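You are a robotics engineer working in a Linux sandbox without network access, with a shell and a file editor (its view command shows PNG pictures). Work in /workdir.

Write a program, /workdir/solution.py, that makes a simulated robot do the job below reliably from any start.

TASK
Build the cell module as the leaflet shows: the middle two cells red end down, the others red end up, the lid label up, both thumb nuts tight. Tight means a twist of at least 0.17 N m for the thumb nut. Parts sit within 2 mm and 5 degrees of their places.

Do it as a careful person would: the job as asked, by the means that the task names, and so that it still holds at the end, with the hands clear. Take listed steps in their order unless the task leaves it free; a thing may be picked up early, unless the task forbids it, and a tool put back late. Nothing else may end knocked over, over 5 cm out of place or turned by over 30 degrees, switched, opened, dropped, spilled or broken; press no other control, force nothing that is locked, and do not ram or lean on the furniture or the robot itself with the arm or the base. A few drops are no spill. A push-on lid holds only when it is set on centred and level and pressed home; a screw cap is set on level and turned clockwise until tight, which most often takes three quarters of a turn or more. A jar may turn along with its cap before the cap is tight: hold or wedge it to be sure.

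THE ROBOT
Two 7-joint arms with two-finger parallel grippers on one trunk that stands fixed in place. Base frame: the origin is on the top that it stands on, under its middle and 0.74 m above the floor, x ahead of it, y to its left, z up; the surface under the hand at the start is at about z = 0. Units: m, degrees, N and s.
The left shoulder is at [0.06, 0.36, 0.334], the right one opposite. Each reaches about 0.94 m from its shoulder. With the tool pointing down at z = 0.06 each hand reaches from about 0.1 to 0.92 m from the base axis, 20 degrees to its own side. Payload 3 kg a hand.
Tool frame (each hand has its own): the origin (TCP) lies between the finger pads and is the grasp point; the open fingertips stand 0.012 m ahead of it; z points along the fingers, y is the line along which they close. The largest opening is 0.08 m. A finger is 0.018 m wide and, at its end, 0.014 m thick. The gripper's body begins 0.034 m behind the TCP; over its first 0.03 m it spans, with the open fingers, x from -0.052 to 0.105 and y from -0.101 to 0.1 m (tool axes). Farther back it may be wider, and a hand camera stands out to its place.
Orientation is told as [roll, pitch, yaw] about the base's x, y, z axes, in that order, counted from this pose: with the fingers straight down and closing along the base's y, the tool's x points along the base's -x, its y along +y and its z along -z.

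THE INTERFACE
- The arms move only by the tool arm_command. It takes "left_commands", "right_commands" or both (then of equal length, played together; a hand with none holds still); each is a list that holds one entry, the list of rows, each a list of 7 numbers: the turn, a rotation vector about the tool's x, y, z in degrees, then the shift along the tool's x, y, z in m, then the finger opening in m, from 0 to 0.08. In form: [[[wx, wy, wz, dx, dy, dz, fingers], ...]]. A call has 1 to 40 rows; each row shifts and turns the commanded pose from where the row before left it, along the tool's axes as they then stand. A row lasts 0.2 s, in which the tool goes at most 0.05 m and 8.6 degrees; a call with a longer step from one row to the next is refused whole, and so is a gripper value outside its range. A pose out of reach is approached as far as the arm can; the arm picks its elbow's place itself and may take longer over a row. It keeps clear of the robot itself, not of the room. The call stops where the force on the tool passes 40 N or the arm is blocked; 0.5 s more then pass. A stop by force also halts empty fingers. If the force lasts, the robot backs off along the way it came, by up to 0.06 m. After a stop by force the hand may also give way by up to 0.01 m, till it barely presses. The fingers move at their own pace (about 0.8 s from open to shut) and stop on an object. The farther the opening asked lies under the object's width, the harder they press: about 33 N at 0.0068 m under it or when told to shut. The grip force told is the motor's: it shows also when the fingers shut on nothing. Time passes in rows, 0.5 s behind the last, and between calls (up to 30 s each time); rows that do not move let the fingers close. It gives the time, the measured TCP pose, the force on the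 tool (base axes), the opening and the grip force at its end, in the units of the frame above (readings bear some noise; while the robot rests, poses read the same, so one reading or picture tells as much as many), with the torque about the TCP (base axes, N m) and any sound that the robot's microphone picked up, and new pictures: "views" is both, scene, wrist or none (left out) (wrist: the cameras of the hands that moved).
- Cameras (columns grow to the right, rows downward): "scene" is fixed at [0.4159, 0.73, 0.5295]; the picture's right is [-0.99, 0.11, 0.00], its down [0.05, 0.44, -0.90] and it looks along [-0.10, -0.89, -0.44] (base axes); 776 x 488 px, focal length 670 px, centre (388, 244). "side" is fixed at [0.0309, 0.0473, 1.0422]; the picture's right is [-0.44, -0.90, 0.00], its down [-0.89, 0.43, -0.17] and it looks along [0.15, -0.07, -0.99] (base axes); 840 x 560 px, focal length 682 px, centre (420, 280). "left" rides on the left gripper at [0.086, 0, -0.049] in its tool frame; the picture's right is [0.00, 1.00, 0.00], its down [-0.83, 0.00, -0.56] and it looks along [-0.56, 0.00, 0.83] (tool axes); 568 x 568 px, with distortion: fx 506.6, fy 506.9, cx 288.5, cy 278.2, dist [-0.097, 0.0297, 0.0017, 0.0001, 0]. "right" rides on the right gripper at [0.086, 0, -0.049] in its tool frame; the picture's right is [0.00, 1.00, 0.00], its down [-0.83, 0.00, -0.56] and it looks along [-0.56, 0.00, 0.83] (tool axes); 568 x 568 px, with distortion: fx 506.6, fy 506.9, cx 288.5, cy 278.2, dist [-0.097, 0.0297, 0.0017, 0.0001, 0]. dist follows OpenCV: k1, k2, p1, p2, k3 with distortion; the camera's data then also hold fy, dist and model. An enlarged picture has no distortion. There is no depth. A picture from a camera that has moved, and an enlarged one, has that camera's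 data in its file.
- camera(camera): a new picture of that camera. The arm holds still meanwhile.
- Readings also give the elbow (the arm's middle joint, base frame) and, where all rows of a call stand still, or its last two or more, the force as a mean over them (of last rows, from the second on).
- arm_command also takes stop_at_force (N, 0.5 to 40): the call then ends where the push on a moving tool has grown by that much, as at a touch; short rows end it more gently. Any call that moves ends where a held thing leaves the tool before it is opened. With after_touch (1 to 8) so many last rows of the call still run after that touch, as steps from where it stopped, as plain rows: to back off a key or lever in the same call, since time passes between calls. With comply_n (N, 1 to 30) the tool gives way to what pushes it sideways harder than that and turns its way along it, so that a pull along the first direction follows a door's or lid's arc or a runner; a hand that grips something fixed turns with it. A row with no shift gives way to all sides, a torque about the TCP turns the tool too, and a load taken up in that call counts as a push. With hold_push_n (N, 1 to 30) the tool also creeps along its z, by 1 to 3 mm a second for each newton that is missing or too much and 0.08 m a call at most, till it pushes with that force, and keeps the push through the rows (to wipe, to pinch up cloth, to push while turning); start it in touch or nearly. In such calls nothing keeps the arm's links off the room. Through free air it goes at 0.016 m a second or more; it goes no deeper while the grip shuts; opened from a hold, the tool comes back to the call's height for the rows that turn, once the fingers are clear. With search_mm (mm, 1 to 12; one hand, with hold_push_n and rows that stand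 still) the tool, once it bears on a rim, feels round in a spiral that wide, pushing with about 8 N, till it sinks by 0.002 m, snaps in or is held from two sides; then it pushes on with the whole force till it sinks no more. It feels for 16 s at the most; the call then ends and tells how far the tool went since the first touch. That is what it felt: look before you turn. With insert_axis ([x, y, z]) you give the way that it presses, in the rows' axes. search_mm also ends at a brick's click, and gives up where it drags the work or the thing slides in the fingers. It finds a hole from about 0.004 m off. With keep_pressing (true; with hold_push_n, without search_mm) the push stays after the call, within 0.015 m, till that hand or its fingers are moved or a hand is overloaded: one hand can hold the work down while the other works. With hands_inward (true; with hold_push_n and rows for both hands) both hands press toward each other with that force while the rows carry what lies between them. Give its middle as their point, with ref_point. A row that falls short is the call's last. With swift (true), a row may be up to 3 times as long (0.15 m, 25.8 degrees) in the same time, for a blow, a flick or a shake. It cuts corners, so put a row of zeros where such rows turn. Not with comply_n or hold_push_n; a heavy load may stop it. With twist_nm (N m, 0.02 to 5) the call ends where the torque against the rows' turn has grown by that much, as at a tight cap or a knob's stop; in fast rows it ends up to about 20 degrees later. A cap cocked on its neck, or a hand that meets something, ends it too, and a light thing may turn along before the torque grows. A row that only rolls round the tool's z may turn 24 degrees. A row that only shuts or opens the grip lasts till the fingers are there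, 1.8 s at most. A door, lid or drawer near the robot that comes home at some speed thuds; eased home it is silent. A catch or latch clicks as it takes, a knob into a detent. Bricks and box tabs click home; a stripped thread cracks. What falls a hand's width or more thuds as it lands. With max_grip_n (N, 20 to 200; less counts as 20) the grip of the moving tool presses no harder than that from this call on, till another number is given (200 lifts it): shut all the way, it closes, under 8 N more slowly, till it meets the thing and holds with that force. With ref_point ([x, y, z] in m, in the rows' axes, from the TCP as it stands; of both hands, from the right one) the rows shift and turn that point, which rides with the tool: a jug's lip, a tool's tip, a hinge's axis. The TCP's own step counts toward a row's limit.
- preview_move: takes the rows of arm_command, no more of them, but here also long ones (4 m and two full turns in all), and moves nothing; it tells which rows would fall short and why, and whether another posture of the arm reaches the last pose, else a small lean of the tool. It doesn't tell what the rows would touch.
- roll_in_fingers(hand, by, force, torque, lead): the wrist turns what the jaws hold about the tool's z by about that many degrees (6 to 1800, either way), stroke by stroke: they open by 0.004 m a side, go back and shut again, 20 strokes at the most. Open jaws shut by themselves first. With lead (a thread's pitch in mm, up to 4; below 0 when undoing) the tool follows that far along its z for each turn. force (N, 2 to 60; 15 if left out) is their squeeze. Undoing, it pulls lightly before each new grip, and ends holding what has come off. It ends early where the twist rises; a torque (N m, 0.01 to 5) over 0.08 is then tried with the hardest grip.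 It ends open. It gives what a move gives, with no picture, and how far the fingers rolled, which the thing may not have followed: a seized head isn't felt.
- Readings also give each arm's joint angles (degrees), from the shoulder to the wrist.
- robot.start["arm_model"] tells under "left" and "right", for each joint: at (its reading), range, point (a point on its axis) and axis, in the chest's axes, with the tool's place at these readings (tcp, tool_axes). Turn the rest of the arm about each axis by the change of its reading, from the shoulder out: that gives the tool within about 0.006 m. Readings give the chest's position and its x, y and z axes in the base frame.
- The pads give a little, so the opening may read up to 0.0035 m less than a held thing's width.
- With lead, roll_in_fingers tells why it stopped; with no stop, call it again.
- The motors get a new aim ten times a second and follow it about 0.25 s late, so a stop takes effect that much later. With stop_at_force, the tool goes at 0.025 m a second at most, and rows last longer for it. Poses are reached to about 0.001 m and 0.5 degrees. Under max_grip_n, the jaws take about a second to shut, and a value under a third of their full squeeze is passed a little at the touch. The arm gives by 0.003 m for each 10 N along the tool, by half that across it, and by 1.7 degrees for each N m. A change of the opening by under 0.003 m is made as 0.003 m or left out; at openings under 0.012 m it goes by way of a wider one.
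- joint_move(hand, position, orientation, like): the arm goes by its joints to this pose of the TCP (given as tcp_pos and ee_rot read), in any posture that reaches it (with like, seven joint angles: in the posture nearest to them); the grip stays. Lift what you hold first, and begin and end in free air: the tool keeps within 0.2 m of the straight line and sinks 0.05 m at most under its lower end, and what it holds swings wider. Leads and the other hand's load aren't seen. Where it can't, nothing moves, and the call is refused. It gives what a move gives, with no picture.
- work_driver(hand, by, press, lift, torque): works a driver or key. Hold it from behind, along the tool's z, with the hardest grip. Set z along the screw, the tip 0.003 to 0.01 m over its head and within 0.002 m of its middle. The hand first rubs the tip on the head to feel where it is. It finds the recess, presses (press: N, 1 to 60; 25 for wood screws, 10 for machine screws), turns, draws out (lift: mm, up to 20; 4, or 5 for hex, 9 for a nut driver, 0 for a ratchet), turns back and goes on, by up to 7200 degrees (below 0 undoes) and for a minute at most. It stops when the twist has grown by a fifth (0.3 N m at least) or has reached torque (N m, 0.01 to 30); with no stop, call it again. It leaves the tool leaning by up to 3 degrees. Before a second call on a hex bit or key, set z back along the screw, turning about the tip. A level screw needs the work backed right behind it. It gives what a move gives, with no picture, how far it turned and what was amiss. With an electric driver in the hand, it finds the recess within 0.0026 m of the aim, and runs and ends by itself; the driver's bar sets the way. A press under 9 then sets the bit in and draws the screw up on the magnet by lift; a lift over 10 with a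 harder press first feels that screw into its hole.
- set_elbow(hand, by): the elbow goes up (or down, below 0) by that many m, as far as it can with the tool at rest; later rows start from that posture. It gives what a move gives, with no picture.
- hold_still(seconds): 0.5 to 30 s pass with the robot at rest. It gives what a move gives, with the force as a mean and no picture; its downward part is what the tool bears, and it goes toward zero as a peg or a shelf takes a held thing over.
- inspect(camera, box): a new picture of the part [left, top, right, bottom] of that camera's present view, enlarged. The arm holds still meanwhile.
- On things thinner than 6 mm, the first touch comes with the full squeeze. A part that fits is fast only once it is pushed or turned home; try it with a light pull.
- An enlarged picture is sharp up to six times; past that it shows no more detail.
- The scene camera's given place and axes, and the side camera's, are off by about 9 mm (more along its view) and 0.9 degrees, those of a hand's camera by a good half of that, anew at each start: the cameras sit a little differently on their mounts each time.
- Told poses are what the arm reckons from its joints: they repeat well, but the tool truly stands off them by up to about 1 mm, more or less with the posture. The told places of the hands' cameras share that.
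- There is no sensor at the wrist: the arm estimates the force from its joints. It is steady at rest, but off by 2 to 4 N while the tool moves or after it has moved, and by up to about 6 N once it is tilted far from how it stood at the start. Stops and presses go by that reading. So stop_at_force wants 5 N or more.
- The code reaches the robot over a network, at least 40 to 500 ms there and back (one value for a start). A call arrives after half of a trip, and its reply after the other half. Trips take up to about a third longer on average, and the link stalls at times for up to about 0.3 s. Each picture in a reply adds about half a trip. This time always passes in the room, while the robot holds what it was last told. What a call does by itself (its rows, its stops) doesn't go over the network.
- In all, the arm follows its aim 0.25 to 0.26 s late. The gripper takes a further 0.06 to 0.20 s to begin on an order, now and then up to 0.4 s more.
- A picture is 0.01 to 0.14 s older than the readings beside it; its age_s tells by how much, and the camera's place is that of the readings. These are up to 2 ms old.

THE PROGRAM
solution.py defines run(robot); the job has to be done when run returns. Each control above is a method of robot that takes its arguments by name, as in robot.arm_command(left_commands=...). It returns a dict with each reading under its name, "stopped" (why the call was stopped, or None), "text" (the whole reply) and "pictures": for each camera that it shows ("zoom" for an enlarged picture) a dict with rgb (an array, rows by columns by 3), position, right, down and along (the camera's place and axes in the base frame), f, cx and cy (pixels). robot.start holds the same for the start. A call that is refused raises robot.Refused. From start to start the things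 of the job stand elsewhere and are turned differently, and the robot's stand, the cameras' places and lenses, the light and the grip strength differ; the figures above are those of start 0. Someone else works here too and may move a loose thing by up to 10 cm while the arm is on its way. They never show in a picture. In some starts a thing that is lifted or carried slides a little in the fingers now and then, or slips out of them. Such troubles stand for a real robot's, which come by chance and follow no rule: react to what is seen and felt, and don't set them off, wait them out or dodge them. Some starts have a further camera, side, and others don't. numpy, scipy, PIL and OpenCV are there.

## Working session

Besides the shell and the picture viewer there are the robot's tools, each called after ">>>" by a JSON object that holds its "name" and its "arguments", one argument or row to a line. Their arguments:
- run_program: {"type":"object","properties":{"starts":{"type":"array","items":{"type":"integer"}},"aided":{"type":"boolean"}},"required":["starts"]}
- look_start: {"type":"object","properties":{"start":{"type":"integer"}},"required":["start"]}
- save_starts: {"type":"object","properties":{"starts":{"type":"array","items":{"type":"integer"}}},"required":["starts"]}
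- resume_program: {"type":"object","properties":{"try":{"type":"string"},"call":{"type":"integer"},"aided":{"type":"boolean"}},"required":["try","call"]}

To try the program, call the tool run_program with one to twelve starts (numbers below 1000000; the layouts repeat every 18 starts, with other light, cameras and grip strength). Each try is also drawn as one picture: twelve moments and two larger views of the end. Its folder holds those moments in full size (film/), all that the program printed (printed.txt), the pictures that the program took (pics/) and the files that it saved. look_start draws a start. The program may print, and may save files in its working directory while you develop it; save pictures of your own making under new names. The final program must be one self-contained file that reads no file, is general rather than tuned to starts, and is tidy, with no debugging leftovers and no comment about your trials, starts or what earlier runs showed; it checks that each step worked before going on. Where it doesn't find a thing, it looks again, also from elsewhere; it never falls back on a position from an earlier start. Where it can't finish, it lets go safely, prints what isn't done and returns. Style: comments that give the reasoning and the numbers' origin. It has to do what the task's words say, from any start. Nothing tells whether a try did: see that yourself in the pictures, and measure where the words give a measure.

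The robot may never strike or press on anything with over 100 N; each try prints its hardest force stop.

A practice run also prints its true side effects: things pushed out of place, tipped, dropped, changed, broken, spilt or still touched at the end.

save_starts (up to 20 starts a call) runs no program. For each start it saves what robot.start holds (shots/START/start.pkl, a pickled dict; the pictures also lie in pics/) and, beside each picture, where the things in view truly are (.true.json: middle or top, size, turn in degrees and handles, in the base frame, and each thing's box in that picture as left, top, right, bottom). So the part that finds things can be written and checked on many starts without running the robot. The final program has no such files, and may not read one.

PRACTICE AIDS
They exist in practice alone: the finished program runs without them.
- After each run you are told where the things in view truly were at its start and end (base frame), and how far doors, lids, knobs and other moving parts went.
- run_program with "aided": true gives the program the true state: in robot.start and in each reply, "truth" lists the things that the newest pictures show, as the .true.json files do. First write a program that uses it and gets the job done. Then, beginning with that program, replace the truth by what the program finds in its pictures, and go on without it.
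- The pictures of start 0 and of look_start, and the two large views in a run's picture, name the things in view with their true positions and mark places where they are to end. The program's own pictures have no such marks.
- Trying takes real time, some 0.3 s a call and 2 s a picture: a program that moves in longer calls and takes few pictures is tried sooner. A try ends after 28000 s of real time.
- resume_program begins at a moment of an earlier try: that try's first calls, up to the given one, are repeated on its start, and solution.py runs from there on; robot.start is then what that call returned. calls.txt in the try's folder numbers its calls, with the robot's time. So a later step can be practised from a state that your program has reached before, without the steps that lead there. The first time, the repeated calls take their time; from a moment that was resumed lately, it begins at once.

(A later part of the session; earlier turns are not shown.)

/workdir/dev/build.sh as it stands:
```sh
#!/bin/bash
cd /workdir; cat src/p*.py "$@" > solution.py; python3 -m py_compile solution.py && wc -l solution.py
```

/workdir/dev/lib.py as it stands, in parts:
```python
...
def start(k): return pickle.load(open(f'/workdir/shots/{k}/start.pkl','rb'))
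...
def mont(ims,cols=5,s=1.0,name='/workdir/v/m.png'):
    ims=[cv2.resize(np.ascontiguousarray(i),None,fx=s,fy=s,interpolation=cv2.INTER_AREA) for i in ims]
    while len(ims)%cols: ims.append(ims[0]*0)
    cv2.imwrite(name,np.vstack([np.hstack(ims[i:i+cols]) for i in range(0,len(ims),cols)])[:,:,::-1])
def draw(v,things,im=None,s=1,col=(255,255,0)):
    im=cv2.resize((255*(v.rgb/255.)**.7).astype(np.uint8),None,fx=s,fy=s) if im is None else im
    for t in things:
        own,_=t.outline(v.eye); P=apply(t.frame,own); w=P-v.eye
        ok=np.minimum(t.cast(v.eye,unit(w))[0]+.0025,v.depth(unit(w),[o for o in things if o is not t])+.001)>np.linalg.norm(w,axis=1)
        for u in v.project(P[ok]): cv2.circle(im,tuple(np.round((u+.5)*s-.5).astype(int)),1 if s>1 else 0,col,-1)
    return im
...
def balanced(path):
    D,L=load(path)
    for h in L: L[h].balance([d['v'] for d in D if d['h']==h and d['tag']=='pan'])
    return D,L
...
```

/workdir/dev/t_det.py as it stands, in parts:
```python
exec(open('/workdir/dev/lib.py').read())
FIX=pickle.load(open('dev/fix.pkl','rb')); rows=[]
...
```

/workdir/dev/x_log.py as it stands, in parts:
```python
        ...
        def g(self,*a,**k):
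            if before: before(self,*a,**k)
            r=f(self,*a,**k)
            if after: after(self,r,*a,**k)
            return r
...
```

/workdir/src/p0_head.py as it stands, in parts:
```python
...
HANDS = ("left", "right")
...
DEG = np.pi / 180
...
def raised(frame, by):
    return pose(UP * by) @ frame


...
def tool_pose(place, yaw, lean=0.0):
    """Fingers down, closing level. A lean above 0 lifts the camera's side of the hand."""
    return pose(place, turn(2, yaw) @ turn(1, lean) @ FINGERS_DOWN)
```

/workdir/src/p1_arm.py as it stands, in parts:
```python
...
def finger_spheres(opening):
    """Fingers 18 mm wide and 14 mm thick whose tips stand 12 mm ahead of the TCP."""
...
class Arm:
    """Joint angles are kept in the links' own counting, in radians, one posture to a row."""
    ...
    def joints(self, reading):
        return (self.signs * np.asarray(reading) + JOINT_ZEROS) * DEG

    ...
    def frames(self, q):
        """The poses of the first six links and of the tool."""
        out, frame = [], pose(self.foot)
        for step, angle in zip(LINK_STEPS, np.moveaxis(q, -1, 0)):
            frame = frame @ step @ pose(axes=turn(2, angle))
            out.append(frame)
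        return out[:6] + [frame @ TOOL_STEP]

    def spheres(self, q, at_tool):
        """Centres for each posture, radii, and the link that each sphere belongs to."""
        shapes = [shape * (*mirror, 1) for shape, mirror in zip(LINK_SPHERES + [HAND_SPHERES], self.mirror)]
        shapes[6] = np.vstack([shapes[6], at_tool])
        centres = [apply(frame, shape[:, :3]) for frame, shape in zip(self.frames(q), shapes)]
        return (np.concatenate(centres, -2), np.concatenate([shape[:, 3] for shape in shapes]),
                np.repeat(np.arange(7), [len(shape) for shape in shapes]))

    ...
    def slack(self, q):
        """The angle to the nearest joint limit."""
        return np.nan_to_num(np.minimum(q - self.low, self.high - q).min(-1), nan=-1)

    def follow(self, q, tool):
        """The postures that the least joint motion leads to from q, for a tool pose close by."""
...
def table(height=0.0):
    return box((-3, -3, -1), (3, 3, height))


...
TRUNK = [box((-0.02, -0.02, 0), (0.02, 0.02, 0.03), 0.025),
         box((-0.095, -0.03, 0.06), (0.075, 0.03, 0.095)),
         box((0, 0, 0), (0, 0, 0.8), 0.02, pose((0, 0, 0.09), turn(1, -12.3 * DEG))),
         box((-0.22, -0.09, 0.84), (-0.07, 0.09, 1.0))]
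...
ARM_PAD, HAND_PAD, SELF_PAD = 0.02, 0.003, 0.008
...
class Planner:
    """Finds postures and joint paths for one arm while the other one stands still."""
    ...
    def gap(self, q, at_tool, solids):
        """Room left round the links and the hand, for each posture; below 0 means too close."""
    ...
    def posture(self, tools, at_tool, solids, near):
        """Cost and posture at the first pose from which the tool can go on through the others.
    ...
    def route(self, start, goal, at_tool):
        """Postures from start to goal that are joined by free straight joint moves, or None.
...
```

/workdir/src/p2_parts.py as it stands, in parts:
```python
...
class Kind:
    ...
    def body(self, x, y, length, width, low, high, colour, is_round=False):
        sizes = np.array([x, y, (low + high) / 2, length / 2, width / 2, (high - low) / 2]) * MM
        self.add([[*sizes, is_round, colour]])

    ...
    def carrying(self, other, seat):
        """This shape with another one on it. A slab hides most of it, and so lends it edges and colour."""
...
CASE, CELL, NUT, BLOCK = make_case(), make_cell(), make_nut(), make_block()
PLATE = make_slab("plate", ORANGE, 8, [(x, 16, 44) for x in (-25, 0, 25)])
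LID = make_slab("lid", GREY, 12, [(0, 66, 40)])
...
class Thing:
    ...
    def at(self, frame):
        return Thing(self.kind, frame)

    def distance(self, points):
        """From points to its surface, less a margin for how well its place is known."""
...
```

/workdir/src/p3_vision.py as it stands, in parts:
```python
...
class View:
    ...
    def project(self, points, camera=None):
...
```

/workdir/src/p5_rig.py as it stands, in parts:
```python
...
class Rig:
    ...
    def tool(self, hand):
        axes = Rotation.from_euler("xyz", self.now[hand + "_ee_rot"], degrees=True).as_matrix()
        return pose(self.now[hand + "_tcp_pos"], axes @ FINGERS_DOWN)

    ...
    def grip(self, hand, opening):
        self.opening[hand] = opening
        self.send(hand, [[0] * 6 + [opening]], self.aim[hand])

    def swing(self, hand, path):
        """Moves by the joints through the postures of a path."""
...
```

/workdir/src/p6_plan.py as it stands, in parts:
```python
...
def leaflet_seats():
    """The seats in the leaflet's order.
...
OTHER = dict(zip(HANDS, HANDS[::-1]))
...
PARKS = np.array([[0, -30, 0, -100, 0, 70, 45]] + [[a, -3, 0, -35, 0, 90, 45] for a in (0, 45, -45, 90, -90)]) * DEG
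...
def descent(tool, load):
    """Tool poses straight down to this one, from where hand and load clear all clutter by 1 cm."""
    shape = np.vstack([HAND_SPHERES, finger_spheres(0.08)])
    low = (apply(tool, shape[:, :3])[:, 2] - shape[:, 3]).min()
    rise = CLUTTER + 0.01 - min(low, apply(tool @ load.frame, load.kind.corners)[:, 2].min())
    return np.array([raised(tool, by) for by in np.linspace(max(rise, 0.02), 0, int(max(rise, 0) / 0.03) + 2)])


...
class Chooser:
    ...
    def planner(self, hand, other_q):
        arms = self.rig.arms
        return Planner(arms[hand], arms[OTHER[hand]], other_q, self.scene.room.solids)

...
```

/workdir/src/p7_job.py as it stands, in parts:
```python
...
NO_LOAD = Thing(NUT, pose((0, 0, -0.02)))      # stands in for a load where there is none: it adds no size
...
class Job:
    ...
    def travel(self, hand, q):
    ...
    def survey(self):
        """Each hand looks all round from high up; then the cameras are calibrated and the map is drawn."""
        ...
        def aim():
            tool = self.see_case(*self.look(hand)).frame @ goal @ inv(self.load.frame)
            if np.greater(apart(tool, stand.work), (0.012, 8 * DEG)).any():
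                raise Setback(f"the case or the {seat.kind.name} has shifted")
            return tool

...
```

```bash
cd /workdir; cut -c1-170 runs/010_start3/printed.txt | head -150; cut -c1-150 runs/010_start3/calls.txt | sed -n 1,30p
```

```text
[148|32] survey ['right', 'left'] block(332,222) case(285,-54) cellD(302,176) cellD(364,269) cellU(101,124) cellU(307,225) cellU(357,219) cellU(437,116) lid(357,-242) nut
[148|33] PICK cellD (302.2,175.5,41.0) right yaw 60 lean 0 q[61, 17, 5, -118, -2, 136, 52] hold (0.0,0.0,28.0) #18
[193|33]   held w 0.0205 43.1
[197|34]   load (-0.5,-0.3,28.7) tilt 0.6 sup 0.93  err(1.0,-0.7,-0.7) tilt 180 #19
[197|34]   case (285.3,-55.6) 88.9  err(0.3,-0.6,0.3) tilt 0 dyaw -0.1
[205|34]   load (-0.2,-0.3,28.1) tilt 1.0 sup 0.84  err(0.2,-0.9,0.7) tilt 180 #20
[205|35]   case (285.3,-55.3) 88.9  err(0.3,-0.3,0.4) tilt 0 dyaw -0.1
[209|35]   lower True dz -0.6 [0.1, -1.4, 1.5] None
[220|35]   sits cell 1 True #21
[220|36] PICK cellD (364.6,268.4,41.0) right yaw 60 lean 0 q[64, 35, 0, -90, 0, 125, 49] hold (0.0,0.0,28.0) #22
[244|36]   held w 0.0205 42.8
[249|36]   load (-0.3,0.2,28.3) tilt 0.5 sup 0.80  err(0.8,-0.9,-0.1) tilt 179 #23
[249|37]   case (285.4,-55.3) 88.9  err(0.4,-1.3,0.3) tilt 0 dyaw -0.1
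[257|37]   load (0.4,0.2,27.4) tilt 0.7 sup 0.86  err(-0.4,-0.6,0.8) tilt 179 #24
[257|38]   case (285.1,-55.3) 88.9  err(0.1,-1.3,0.5) tilt 0 dyaw -0.1
[261|38]   lower True dz -0.7 [-0.9, -0.5, 1.4] None
[272|39]   sits cell 2 True #25
[272|39] PICK cellU (358.6,218.1,41.1) right yaw 30 lean 0 q[59, 27, 4, -103, -2, 130, 79] hold (-0.0,-0.0,28.0) #26
[296|40]   held w 0.0205 43.3
[301|40]   load (-0.1,-0.0,28.0) tilt 0.1 sup 0.75  err(0.4,-0.6,-0.2) tilt 0 #27
[301|40]   case (285.3,-55.0) 88.9  err(0.3,-1.0,0.1) tilt 0 dyaw -0.1
[308|40]   load (4.8,0.6,26.6) tilt 3.1 sup 0.56  err(-0.4,-5.3,1.6) tilt 0 #28
[308|41]   case (285.3,-55.3) 89.1  err(0.3,-1.3,0.4) tilt 0 dyaw 0.1
      stopped in row 1 (right hand): the force on the tool changed ["stopped in row 1 (right hand): the force on the tool changed by as much as was asked; the commanded p
[312|41]   lower False dz 19.3 [-0.5, -1.2, 2.8] stopped in row 1 (right hand): the force on the tool changed by as much as was asked; the commanded pose now lies on the 
[314|41]   load (3.5,0.4,27.0) tilt 2.5 sup 0.67  err(-0.3,-4.3,0.5) tilt 3 #29
[314|41]   case (286.2,-53.5) 89.8  err(0.2,-0.5,0.4) tilt 0 dyaw -0.2
      stopped in row 1 (right hand): the force on the tool changed ["stopped in row 1 (right hand): the force on the tool changed by as much as was asked; the commanded p
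[317|41]   lower False dz 18.7 [-0.5, -0.7, 2.5] stopped in row 1 (right hand): the force on the tool changed by as much as was asked; the commanded pose now lies on the 
[320|41]   load (10.6,1.3,24.6) tilt 7.1 sup 0.52  err(-1.0,-11.0,2.6) tilt 2 #30
[320|41]   case (286.0,-53.6) 89.9  err(-0.0,-0.6,0.4) tilt 0 dyaw -0.1
      stopped in row 1 (right hand): the force on the tool changed ["stopped in row 1 (right hand): the force on the tool changed by as much as was asked; the commanded p
[323|41]   lower False dz 19.7 [-0.1, -2.5, 4.4] stopped in row 1 (right hand): the force on the tool changed by as much as was asked; the commanded pose now lies on the 
[326|42]   load (-1.6,-0.2,30.7) tilt 4.9 sup 0.81  err(0.2,1.9,-3.0) tilt 6 #31
cell 3: the case is not where it was; trying again
[336|42]   load (-0.0,0.0,29.9) tilt 5.3 sup 0.74  err(0.1,-0.8,-2.2) tilt 1 #32
[340|43]   load (-0.2,-0.1,29.3) tilt 3.7 sup 0.75  err(0.1,-0.6,-2.0) tilt 4 #33
[340|44]   case (286.2,-45.7) 91.8  err(0.2,-0.7,0.2) tilt 0 dyaw -0.2
[348|44]   load (0.9,-0.1,29.0) tilt 4.6 sup 0.59  err(-0.1,-0.6,-1.3) tilt 3 #34
[348|44]   case (286.1,-46.0) 91.8  err(0.1,-1.0,0.3) tilt 0 dyaw -0.2
[352|44]   lower True dz -0.7 [0.2, 1.8, 1.0] None
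[358|44]   sits cell 3 True #35
[358|45] PICK cellU (308.7,223.8,41.1) right yaw -120 lean 0 q[67, 24, 0, -107, 0, 132, -128] hold (0.0,0.0,28.0) #36
      stopped in row 4 (right hand): the held thing left the tool; ['stopped in row 4 (right hand): the held thing left the tool; the commanded pose is now the measured o
cell 4: a move was stopped: stopped in row 4 (right hand): the held thing left the tool; the commanded pose is now the measured one; trying again
[378|45] PICK cellU (436.5,116.2,35.0) right yaw -135 lean 0 q[51, 20, 1, -114, -1, 134, -128] hold (0.0,0.0,28.0) #37
[394|46]   held w 0.0201 43.8
[399|46]   load (-0.2,-0.2,29.5) tilt -0.8 sup 0.89  err(0.5,-0.1,0.1) tilt 0 #38
[399|46]   case (285.7,-46.9) 91.2  err(-0.3,-0.9,0.2) tilt 0 dyaw 0.2
[407|46]   load (0.3,-0.3,29.6) tilt 0.0 sup 0.50  err(1.3,-1.4,0.1) tilt 1 #39
[407|47]   case (286.0,-47.1) 91.2  err(-0.0,-1.1,0.2) tilt 0 dyaw 0.2
[411|47]   lower True dz -1.3 [-0.1, -1.5, 0.6] None
[417|47]   sits cell 4 True #40
[417|47] PICK cellU (100.6,124.0,35.0) right yaw 120 lean 0 q[40, 3, 45, -139, -4, 142, 13] hold (0.0,0.0,28.0) #41
[434|47]   held w 0.0205 42.8
[438|48]   load (-0.6,-0.2,28.2) tilt -0.7 sup 0.80  err(-0.2,0.2,-0.4) tilt 0 #42
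[438|48]   case (286.0,-47.0) 91.2  err(-0.0,-1.0,0.2) tilt 0 dyaw 0.2
[445|48]   load (0.6,-0.1,28.1) tilt 0.5 sup 0.69  err(-0.2,-1.1,0.1) tilt 1 #43
[445|48]   case (286.1,-47.1) 91.2  err(0.1,-1.1,0.7) tilt 0 dyaw 0.2
[449|48]   lower True dz -0.6 [1.3, -2.0, 2.5] None
[460|49]   sits cell 5 True #44
[476|50] PICK cellU (309.2,224.6,41.0) right yaw 150 lean 0 q[67, 24, 0, -107, 0, 132, -38] hold (-0.0,0.0,28.0) #48
[493|50]   held w 0.0205 42.8
[498|50]   load (-1.4,-0.2,27.8) tilt -1.9 sup 0.89  err(-0.5,-1.1,-0.3) tilt 0 #49
[498|51]   case (285.9,-46.8) 91.2  err(-0.1,-0.8,0.3) tilt 0 dyaw 0.2
[505|51]   load (7.6,-0.8,24.8) tilt 3.2 sup 0.59  err(4.8,5.3,3.1) tilt 2 #50
[505|51]   case (285.7,-47.3) 91.2  err(-0.3,-1.3,0.1) tilt 0 dyaw 0.2
      stopped in row 1 (right hand): the force on the tool changed ["stopped in row 1 (right hand): the force on the tool changed by as much as was asked; the commanded p
[509|51]   lower False dz 21.4 [-0.3, 2.0, 2.0] stopped in row 1 (right hand): the force on the tool changed by as much as was asked; the commanded pose now lies on the r
[512|51]   load (10.2,-1.1,23.7) tilt 4.0 sup 0.57  err(7.1,8.2,3.3) tilt 3 #51
[512|52]   case (286.0,-48.0) 91.5  err(0.0,-1.0,0.2) tilt 0 dyaw 0.5
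      stopped in row 1 (right hand): the force on the tool changed ["stopped in row 1 (right hand): the force on the tool changed by as much as was asked; the commanded p
[515|52]   lower False dz 22.2 [-0.5, 0.2, 1.4] stopped in row 1 (right hand): the force on the tool changed by as much as was asked; the commanded pose now lies on the r
[517|52]   load (12.1,-1.3,23.2) tilt 5.3 sup 0.51  err(8.1,9.7,3.9) tilt 4 #52
[517|52]   case (286.6,-51.9) 93.0  err(-0.4,-0.9,0.3) tilt 0 dyaw -0.0
cell 6: the case or the cell has shifted; trying again
[525|53]   load (-1.3,-0.3,28.5) tilt -0.1 sup 0.74  err(-0.3,-1.0,-0.9) tilt 5 #53
[525|54]   case (286.7,-51.7) 93.0  err(-0.3,-0.7,0.2) tilt 0 dyaw 0.0
cell 6: the case or the cell has shifted; trying again
[531|54]   load (-1.7,-0.2,28.2) tilt -1.2 sup 0.83  err(-0.6,-1.4,-0.1) tilt 0 #54
[531|55]   case (286.6,-51.7) 93.0  err(-0.4,-0.7,0.2) tilt 0 dyaw 0.0
[539|55]   load (-6.9,0.6,28.6) tilt -6.7 sup 0.51  err(-3.3,-5.9,-0.7) tilt 1 #55
[539|55]   case (286.5,-51.9) 93.0  err(-0.5,-0.9,0.4) tilt 0 dyaw -0.0
      stopped in row 2 (right hand): the force on the tool changed ["stopped in row 2 (right hand): the force on the tool changed by as much as was asked; the commanded p
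[543|55]   lower False dz 17.3 [-1.0, -0.5, 3.0] stopped in row 2 (right hand): the force on the tool changed by as much as was asked; the commanded pose now lies on the 
[545|55]   load (-1.7,0.1,27.6) tilt -2.6 sup 0.60  err(-0.2,-2.3,0.3) tilt 7 #56
[545|56]   case (286.8,-52.0) 93.0  err(-0.2,-1.0,0.2) tilt 0 dyaw -0.0
      stopped in row 2 (right hand): the force on the tool changed ["stopped in row 2 (right hand): the force on the tool changed by as much as was asked; the commanded p
[549|56]   lower False dz 16.2 [-0.5, -1.6, 0.7] stopped in row 2 (right hand): the force on the tool changed by as much as was asked; the commanded pose now lies on the 
[551|56]   load (-6.9,0.6,25.9) tilt -12.3 sup 0.58  err(-4.0,-6.2,1.5) tilt 2 #57
[551|56]   case (286.7,-51.8) 92.9  err(-0.3,-0.8,0.2) tilt 0 dyaw -0.1
cell 6: the case or the cell has shifted; trying again
[562|56]   load (-0.5,-0.2,25.2) tilt -6.2 sup 0.60  err(0.2,-0.5,2.9) tilt 12 #58
[562|57]   case (286.9,-51.6) 92.8  err(-0.0,-0.6,0.2) tilt 0 dyaw -0.2
[570|57]   load (1.0,-0.2,25.2) tilt -4.4 sup 0.71  err(0.0,-1.4,2.9) tilt 6 #59
[570|57]   case (287.3,-51.7) 92.8  err(0.3,-0.7,0.5) tilt 0 dyaw -0.2
      stopped in row 2 (right hand): the force on the tool changed ["stopped in row 2 (right hand): the force on the tool changed by as much as was asked; the commanded p
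[574|57]   lower True dz 0.7 [-0.7, -1.1, 2.4] stopped in row 2 (right hand): the force on the tool changed by as much as was asked; the commanded pose now lies on the ro
[585|58]   sits cell 6 True #60
[585|58] PICK plate (210.0,-251.9,-0.1) left yaw -115 lean 0 q[-67, 29, -10, -109, 7, 137, 79] hold (-0.0,0.0,13.5) #61
the plate: a move was refused: it found no way there; nothing moved; trying again
[589|58] PICK plate (210.0,-251.9,-0.1) left yaw 65 lean 0 q[-22, 51, -63, -106, 54, 121, 232] hold (0.0,0.0,13.5) #61
      it fell short []
the plate: the fingers met something on the way to the plate; trying again
[608|59] PICK plate (210.1,-252.2,-0.3) right yaw -115 lean 0 q[-76, 19, 125, -167, 146, 209, 61] hold (0.0,0.0,13.5) #62
      it fell short []
the plate: the fingers met something on the way to the plate; trying again
[628|59] PICK plate (209.6,-252.8,-0.1) right yaw 65 lean 0 q[-76, 19, 125, -167, 146, 209, -119] hold (0.0,0.0,13.5) #63
the plate: a move was refused: it found no way there; nothing moved; trying again
[633|59] PICK plate (209.6,-252.8,-0.1) left yaw -115 lean 0 q[-76, 27, 1, -112, -1, 139, 85] hold (-15.0,0.0,13.5) #63
the plate: a move was refused: it found no way there; nothing moved; trying again
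[644|59] PICK plate (209.6,-252.8,-0.1) left yaw 65 lean 0 q[-22, 59, -68, -102, 61, 115, 229] hold (-15.0,0.0,13.5) #63
      it fell short []
the plate: the fingers met something on the way to the plate; trying again
[660|59] PICK plate (209.9,-252.3,-0.3) right yaw -115 lean 0 q[-74, 15, 123, -163, 152, 208, 55] hold (-15.0,0.0,13.5) #64
[688|60]   held w 0.0533 42.9
the plate: a move was refused: it found no way there; nothing moved; trying again
the plate: a move was refused: it found no way there; nothing moved; trying again
[694|60] SET_DOWN (207.5,-173.0,13.5) right yaw 120 lean 0 q[143, 10, -99, -155, -158, 208, 130] #65
[711|60]   load (-15.3,-0.1,14.7) tilt 2.2 sup 0.65  err(-0.8,-0.3,-0.2) tilt 3 dyaw 0.1 #65
[719|60]   lower True dz 0.2 [0.0, -1.5, 3.4] None
[724|61] PICK plate (201.1,-160.0,-0.1) left yaw 120 lean 0 q[-75, 18, 1, -127, 0, 144, 211] hold (-15.0,-0.0,13.5) #67
[752|61]   held w 0.053 42.2
[758|61]   load (-14.4,0.0,17.6) tilt 7.8 sup 0.61  err(-0.2,-0.9,-0.1) tilt 8 dyaw 0.1 #68
[758|61]   case (286.6,-50.9) 92.8  err(-0.4,0.1,0.3) tilt 0 dyaw -0.2
[763|61]   load (-14.2,0.1,17.5) tilt 7.7 sup 0.66  err(-0.1,-0.8,0.3) tilt 0 dyaw 0.6 #69
[763|62]   case (286.6,-51.1) 92.8  err(-0.4,-0.1,0.4) tilt 0 dyaw -0.2
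[767|62]   lower True dz 0.2 [0.3, 2.0, 2.9] None
[775|62]   sits the plate True #70
[775|62] PICK lid (358.0,-242.9,-0.4) left yaw -104 lean 0 q[-64, 35, 0, -98, 0, 133, 85] hold (0.0,0.0,13.5) #71
[794|63]   held w 0.053 42.9
[798|63]   load (-0.1,-0.1,12.9) tilt -1.0 sup 0.56  err(-0.3,-0.1,0.5) tilt 0 dyaw 0.4 #72
[798|63]   case (286.6,-50.8) 92.6  err(-0.3,0.2,0.0) tilt 0 dyaw -0.4
[803|64]   load (-0.1,-0.0,12.9) tilt -0.9 sup 0.56  err(-0.1,-0.4,0.5) tilt 1 dyaw 0.4 #73
[803|64]   case (286.5,-50.8) 92.5  err(-0.5,0.2,-0.0) tilt 0 dyaw -0.5
[808|64]   lower True dz 1.0 [0.9, 0.8, 3.5] None
[814|65]   sits the lid True #74
[814|65] PICK nut (428.9,12.0,-0.2) right yaw 30 lean 0 q[43, 14, 3, -133, -1, 147, 61] hold (0.0,0.0,13.5) #75
[837|66]   held w 0.0239 42.6
[844|67]   load (-5.3,-0.0,17.0) tilt 3.7 sup 0.51  err(-4.8,-3.6,-3.9) tilt 0 #76
[844|67]   case (286.3,-51.5) 92.7  err(-0.7,-0.5,0.5) tilt 0 dyaw -0.3
[850|68]   load (-5.6,0.0,17.3) tilt 4.0 sup 0.49  err(-5.5,-4.6,-3.9) tilt 4 #77
[850|68]   case (286.7,-51.6) 92.7  err(-0.3,-0.6,1.1) tilt 0 dyaw -0.3
[853|68]   lower True dz -1.2 [-0.2, -1.5, 0.6] None
[857|68]   stroke 270/270 sum 0 z 115.5 Fz 0.6 Tz 0.12 -0.03 
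[876|71]   sits nut 1 False #80
nut 1: the part is not in its seat; trying again
[879|71] PICK nut (279.1,93.8,-0.1) right yaw 135 lean 0 q[65, 11, -1, -137, 0, 148, -26] hold (0.0,0.0,13.5) #81
[902|71]   held w 0.0236 43.3
[908|72]   load (-3.6,-0.1,16.0) tilt 3.3 sup 0.51  err(-3.5,-3.0,-3.0) tilt 0 #82
1 2.2 s arm_command
2 4.1 s arm_command
3 6.1 s joint_move
4 7.8 s joint_move
5 10.5 s joint_move
6 13.3 s joint_move
7 14.7 s hold_still
8 15.1 s camera
9 17.3 s joint_move
10 19.4 s joint_move
11 20.7 s hold_still
12 21.1 s camera
13 23.1 s joint_move
14 24.6 s joint_move
15 26.3 s joint_move
16 27.7 s hold_still
17 28.1 s camera
18 29.8 s joint_move
19 32.5 s joint_move
20 33.9 s hold_still
21 34.3 s camera
22 36.3 s joint_move
23 39.0 s joint_move
24 41.7 s joint_move
25 43.0 s hold_still
26 43.5 s camera
27 48.5 s joint_move
28 50.7 s joint_move
29 52.6 s joint_move
30 55.5 s joint_move
```

View /workdir/runs/010_start3/film.png

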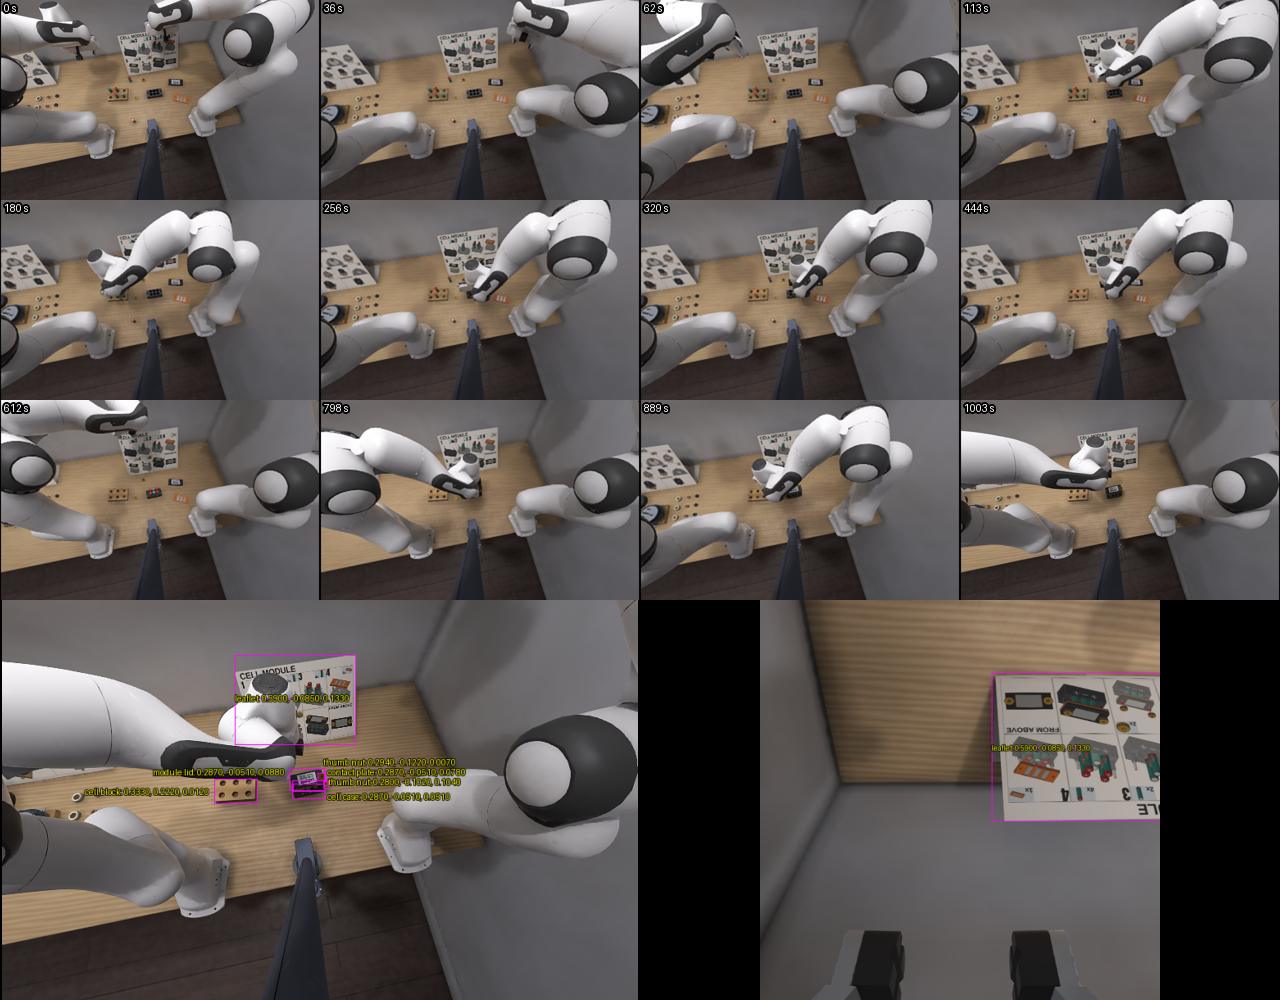

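```bash
cd /workdir && cat >> dev/lib.py <<'EOF'
BYNAME={k.name:k for k in (CASE,CELL,NUT,BLOCK,PLATE,LID)}
def assembled(nb):
    k=CASE
    for s in leaflet_seats():
        if len(k.bodies)>=nb: break
        k=k.carrying(s.kind,s.frame)
    return k
def replay(run):
    D,L=balanced(f'/workdir/runs/{run}/data.pkl')
    for h in L: L[h].fix=D[-1]['fix'][h]
    for d in D:
        d['v'].aim(); d['T']=[Thing(assembled(d['nb']) if n=='case' else BYNAME[n],f,e,t) for n,f,e,t in d['things']]
        d['L']=d['load'] and Thing(BYNAME[d['load'][0]],d['load'][1])
    return D,L
def bright(v): return (255*(v.rgb/255.)**.7).astype(np.uint8)
def crop(im,c,r,s=1):
    c=np.clip(np.round(c).astype(int),r,np.array(im.shape[1::-1])//s-r); return im[(c[1]-r)*s:(c[1]+r)*s,(c[0]-r)*s:(c[0]+r)*s]
EOF
cat > dev/t_load.py <<'EOF'
exec(open('/workdir/dev/lib.py').read())
D,L=replay(sys.argv[1]); ims=[]
for i in eval(sys.argv[2]):
    d=D[i]; v=d['v']; prior=d['L'].at(v.tool@d['L'].frame); s=2
    im=draw(v,[prior],s=s,col=(0,255,255))
    if D[i+1]['L']: im=draw(v,[prior.at(v.tool@D[i+1]['L'].frame)],im,s=s,col=(255,0,255))
    ims.append(crop(im,v.project(prior.place),130,s))
mont(ims,3,.85)
EOF
rm -f v/m.png; python3 dev/t_load.py 010_start3 "[27,28,50,76,82,68]"
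```

```text
(no output)
```

View /workdir/v/m.png

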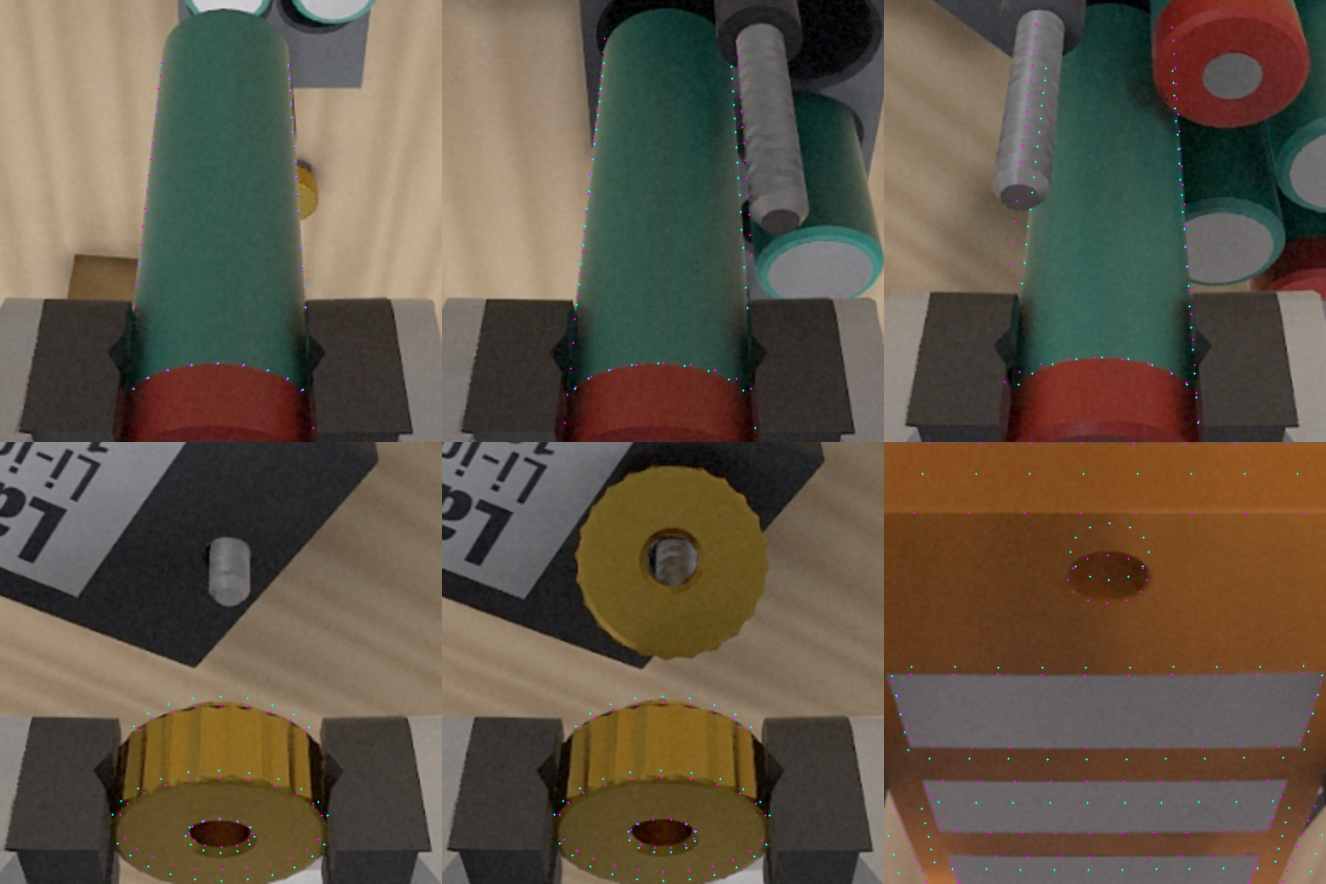

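```bash
cd /workdir && cat > dev/t_gap.py <<'EOF'
exec(open('/workdir/dev/lib.py').read())
s=start(3); A={h:Arm(h,s) for h in HANDS}
def parts(h,q,oq=PARKS[0],o=.07,lim=.06):
    P=Planner(A[h],A[OTHER[h]],oq,[]); c,r,l=A[h].spheres(q[None],finger_spheres(o)); m=l>=2; out=[]
    for name,sol in(('foot',TRUNK[:1]),('brk',TRUNK[1:2]),('mast',TRUNK[2:3]),('own',P.body[4:5]),('oth',P.body[5:6])):
        d=np.min([s.distance(c[0,m]) for s in sol],0)-r[m]
        if d.min()<lim: out.append('%s %.0f(l%d)'%(name,d.min()*1e3,l[m][d.argmin()]))
    oc,orr,ol=A[OTHER[h]].spheres(oq,finger_spheres(.08))
    d=cdist(c[0],oc)-orr-r[:,None]; i,j=np.unravel_index(d.argmin(),d.shape)
    if d.min()<lim: out.append('arm %.0f(l%d#%d,L%d)'%(d.min()*1e3,l[i],i-np.argmax(l==l[i]),ol[j]))
    d=cdist(c[0],c[0])-r-r[:,None]; d[~(l[:,None]-l>=3)]=1; i,j=np.unravel_index(d.argmin(),d.shape)
    if d.min()<lim: out.append('self %.0f(l%d#%d,l%d)'%(d.min()*1e3,l[i],i-np.argmax(l==l[i]),l[j]))
    return ' '.join(out)+' slack %.0f'%(A[h].slack(q)/DEG)
if __name__=='__main__' and len(sys.argv)<2:
  for h,q,tag in [('left',[-67,29,-10,-109,7,137,79],'ref'),('left',[-22,51,-63,-106,54,121,232],'short'),('right',[-76,19,125,-167,146,209,61],'short'),('right',[-76,19,125,-167,146,209,-119],'ref'),('left',[-76,27,1,-112,-1,139,85],'ref'),('left',[-22,59,-68,-102,61,115,229],'short'),('right',[-74,15,123,-163,152,208,55],'ok'),('right',[143,10,-99,-155,-158,208,130],'ok'),('left',[-75,18,1,-127,0,144,211],'ok'),('left',[-64,35,0,-98,0,133,85],'ok')]:
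    q=np.array(q)*DEG; T=A[h].frames(q)[-1]; print(tag,h,T[:3,3],parts(h,q))
    for dz in np.linspace(0,.0135-T[2,3],5)[1:]:
        q=A[h].follow(q[None],raised(T,dz))[0]
    print('      low',parts(h,q))
  print(A['right'].frames(PARKS[0])[-1][:3,3],A['right'].low/DEG,A['right'].high/DEG)
EOF
python3 dev/t_gap.py; grep -n -A8 "^\(3[0-9][0-9]\) 58" runs/010_start3/calls.txt | head -5; awk '$2>583 && $2<632' runs/010_start3/calls.txt | cut -c1-200 | head -40
```

```text
ref left [ 0.208 -0.252  0.136] arm 9(l4#4,L1) slack 65
      low oth 27(l6) arm 55(l4#4,L1) slack 56
short left [ 0.209 -0.251  0.142] arm 33(l6#30,L0) slack 22
      low oth 16(l6) arm 56(l6#30,L0) slack 26
short right [ 0.208 -0.256  0.137] self 10(l5#3,l1) slack 4
      low own 24(l6) self 58(l6#1,l0) slack 11
ref right [ 0.208 -0.256  0.137] self 10(l5#3,l1) slack 4
      low own 12(l6) self 52(l6#30,l0) slack 11
ref left [ 0.219 -0.238  0.135] arm 15(l4#4,L1) slack 62
      low oth 44(l6) arm 57(l4#4,L1) slack 57
short left [ 0.199 -0.267  0.138] oth 56(l6) arm 21(l6#30,L0) slack 25
      low oth 6(l6) arm 43(l6#2,L0) slack 28
ok right [ 0.217 -0.236  0.139] self 27(l5#3,l1) slack 5
      low own 43(l6) slack 10
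ok right [ 0.209 -0.172  0.138] self 45(l6#23,l0) slack 5
      low own 47(l6) slack 14
ok left [ 0.212 -0.167  0.133] arm 58(l6#2,L1) slack 43
      low oth 52(l6) slack 43
ok left [ 0.355 -0.246  0.137]  slack 64
      low  slack 50
[ 0.394 -0.36   0.651] [-164.  -99. -164. -174. -164.    1. -164.] [164.  99. 164.  -6. 164. 213. 164.]
302:302 580.8 s joint_move
303:303 583.8 s joint_move
304:304 585.2 s hold_still
305:305 585.7 s camera
306:306 587.6 s arm_command
303 583.8 s joint_move
304 585.2 s hold_still
305 585.7 s camera
306 587.6 s arm_command
307 589.4 s hold_still
308 590.6 s arm_command
309 595.1 s joint_move
310 599.0 s joint_move
311 600.4 s hold_still
312 600.8 s camera
313 602.4 s arm_command
314 604.8 s arm_command
315 606.1 s hold_still
316 607.5 s arm_command
317 609.1 s arm_command
318 612.4 s joint_move
319 615.7 s joint_move
320 618.5 s joint_move
321 621.4 s joint_move
322 622.7 s hold_still
323 623.1 s camera
324 624.5 s arm_command
325 626.8 s arm_command
326 628.1 s hold_still
327 629.2 s arm_command
328 631.2 s joint_move
```

```bash
cd /workdir && cat > dev/x_self.py <<'EOF'


import pickle,re
def run(robot):
    global SELF_PAD
    job=Job(robot); job.survey(); rig=job.rig; A=rig.arms
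    seed=int(abs(robot.start['left_tcp_pos'][0])*1e4+robot.start['pictures']['left']['rgb'].sum())%100000; R=np.random.default_rng(seed); out=[]
    for h in HANDS: rig.grip(h,.06)
    F=finger_spheres(.06); SELF_PAD=0.0
    real=robot.joint_move
    for h in HANDS:
      o=OTHER[h]
      for park in (PARKS[0],PARKS[1+R.integers(5)]):
        try:
            job.travel(h,PARKS[0]); job.travel(o,park)
        except Setback as e: print(e); continue
        P=job.choose.planner(h,rig.joints(o)); n=0
        for _ in range(3000):
            c=[A[h].foot,A[o].foot,A[o].foot,np.zeros(3)][R.integers(4)]; a=R.uniform(-100,100)*DEG; r=R.uniform(.1,.26)-(.04 if not c.any() else 0)
            low=tool_pose(c+(r*np.cos(a),r*np.sin(a),.0135),R.uniform(0,6.28),R.choice([0,0,0,0,10,-10,20,30])*DEG)
            tools=descent(low,NO_LOAD); res=P.posture(tools[:1],F,[table()],rig.joints(h))
            if not res: continue
            q=res[1]; ch=[q]
            for t in tools[1:]: ch.append(A[h].follow(ch[-1][None],t)[0])
            bare=Planner(A[h],A[o],rig.joints(o),[]); g=bare.gap(np.array(ch),F,[])
            if g.min()>.035 or A[h].slack(np.array(ch)).min()<3*DEG or g.min()<-.02: continue
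            path=P.route(rig.joints(h),q,F)
            if not path: continue
            n+=1; ok=True
            for b in path[1:]:
                a0=rig.joints(h)
                try: rig.swing(h,[a0,b]); why=None
                except Setback as e: why=str(e); ok=False
                out.append(dict(k='move',h=h,a=a0,b=b,end=rig.joints(h),oq=rig.joints(o),why=why))
                if not ok: break
            if ok:
                rows=np.array(rig.rows(h,[low],(tools[0][2,3]-.0135)/39.5/.2)).tolist()
                out.append(dict(k='prev',h=h,a=rig.joints(h),oq=rig.joints(o),top=rig.aim[h],low=low,n=len(rows),txt=robot.preview_move(**{h+'_commands':[rows]})['text']))
            if n>=14: break
    pickle.dump(out,open('self.pkl','wb')); print(len(out))
EOF
dev/build.sh dev/x_self.py
```

```text
1903 solution.py
```

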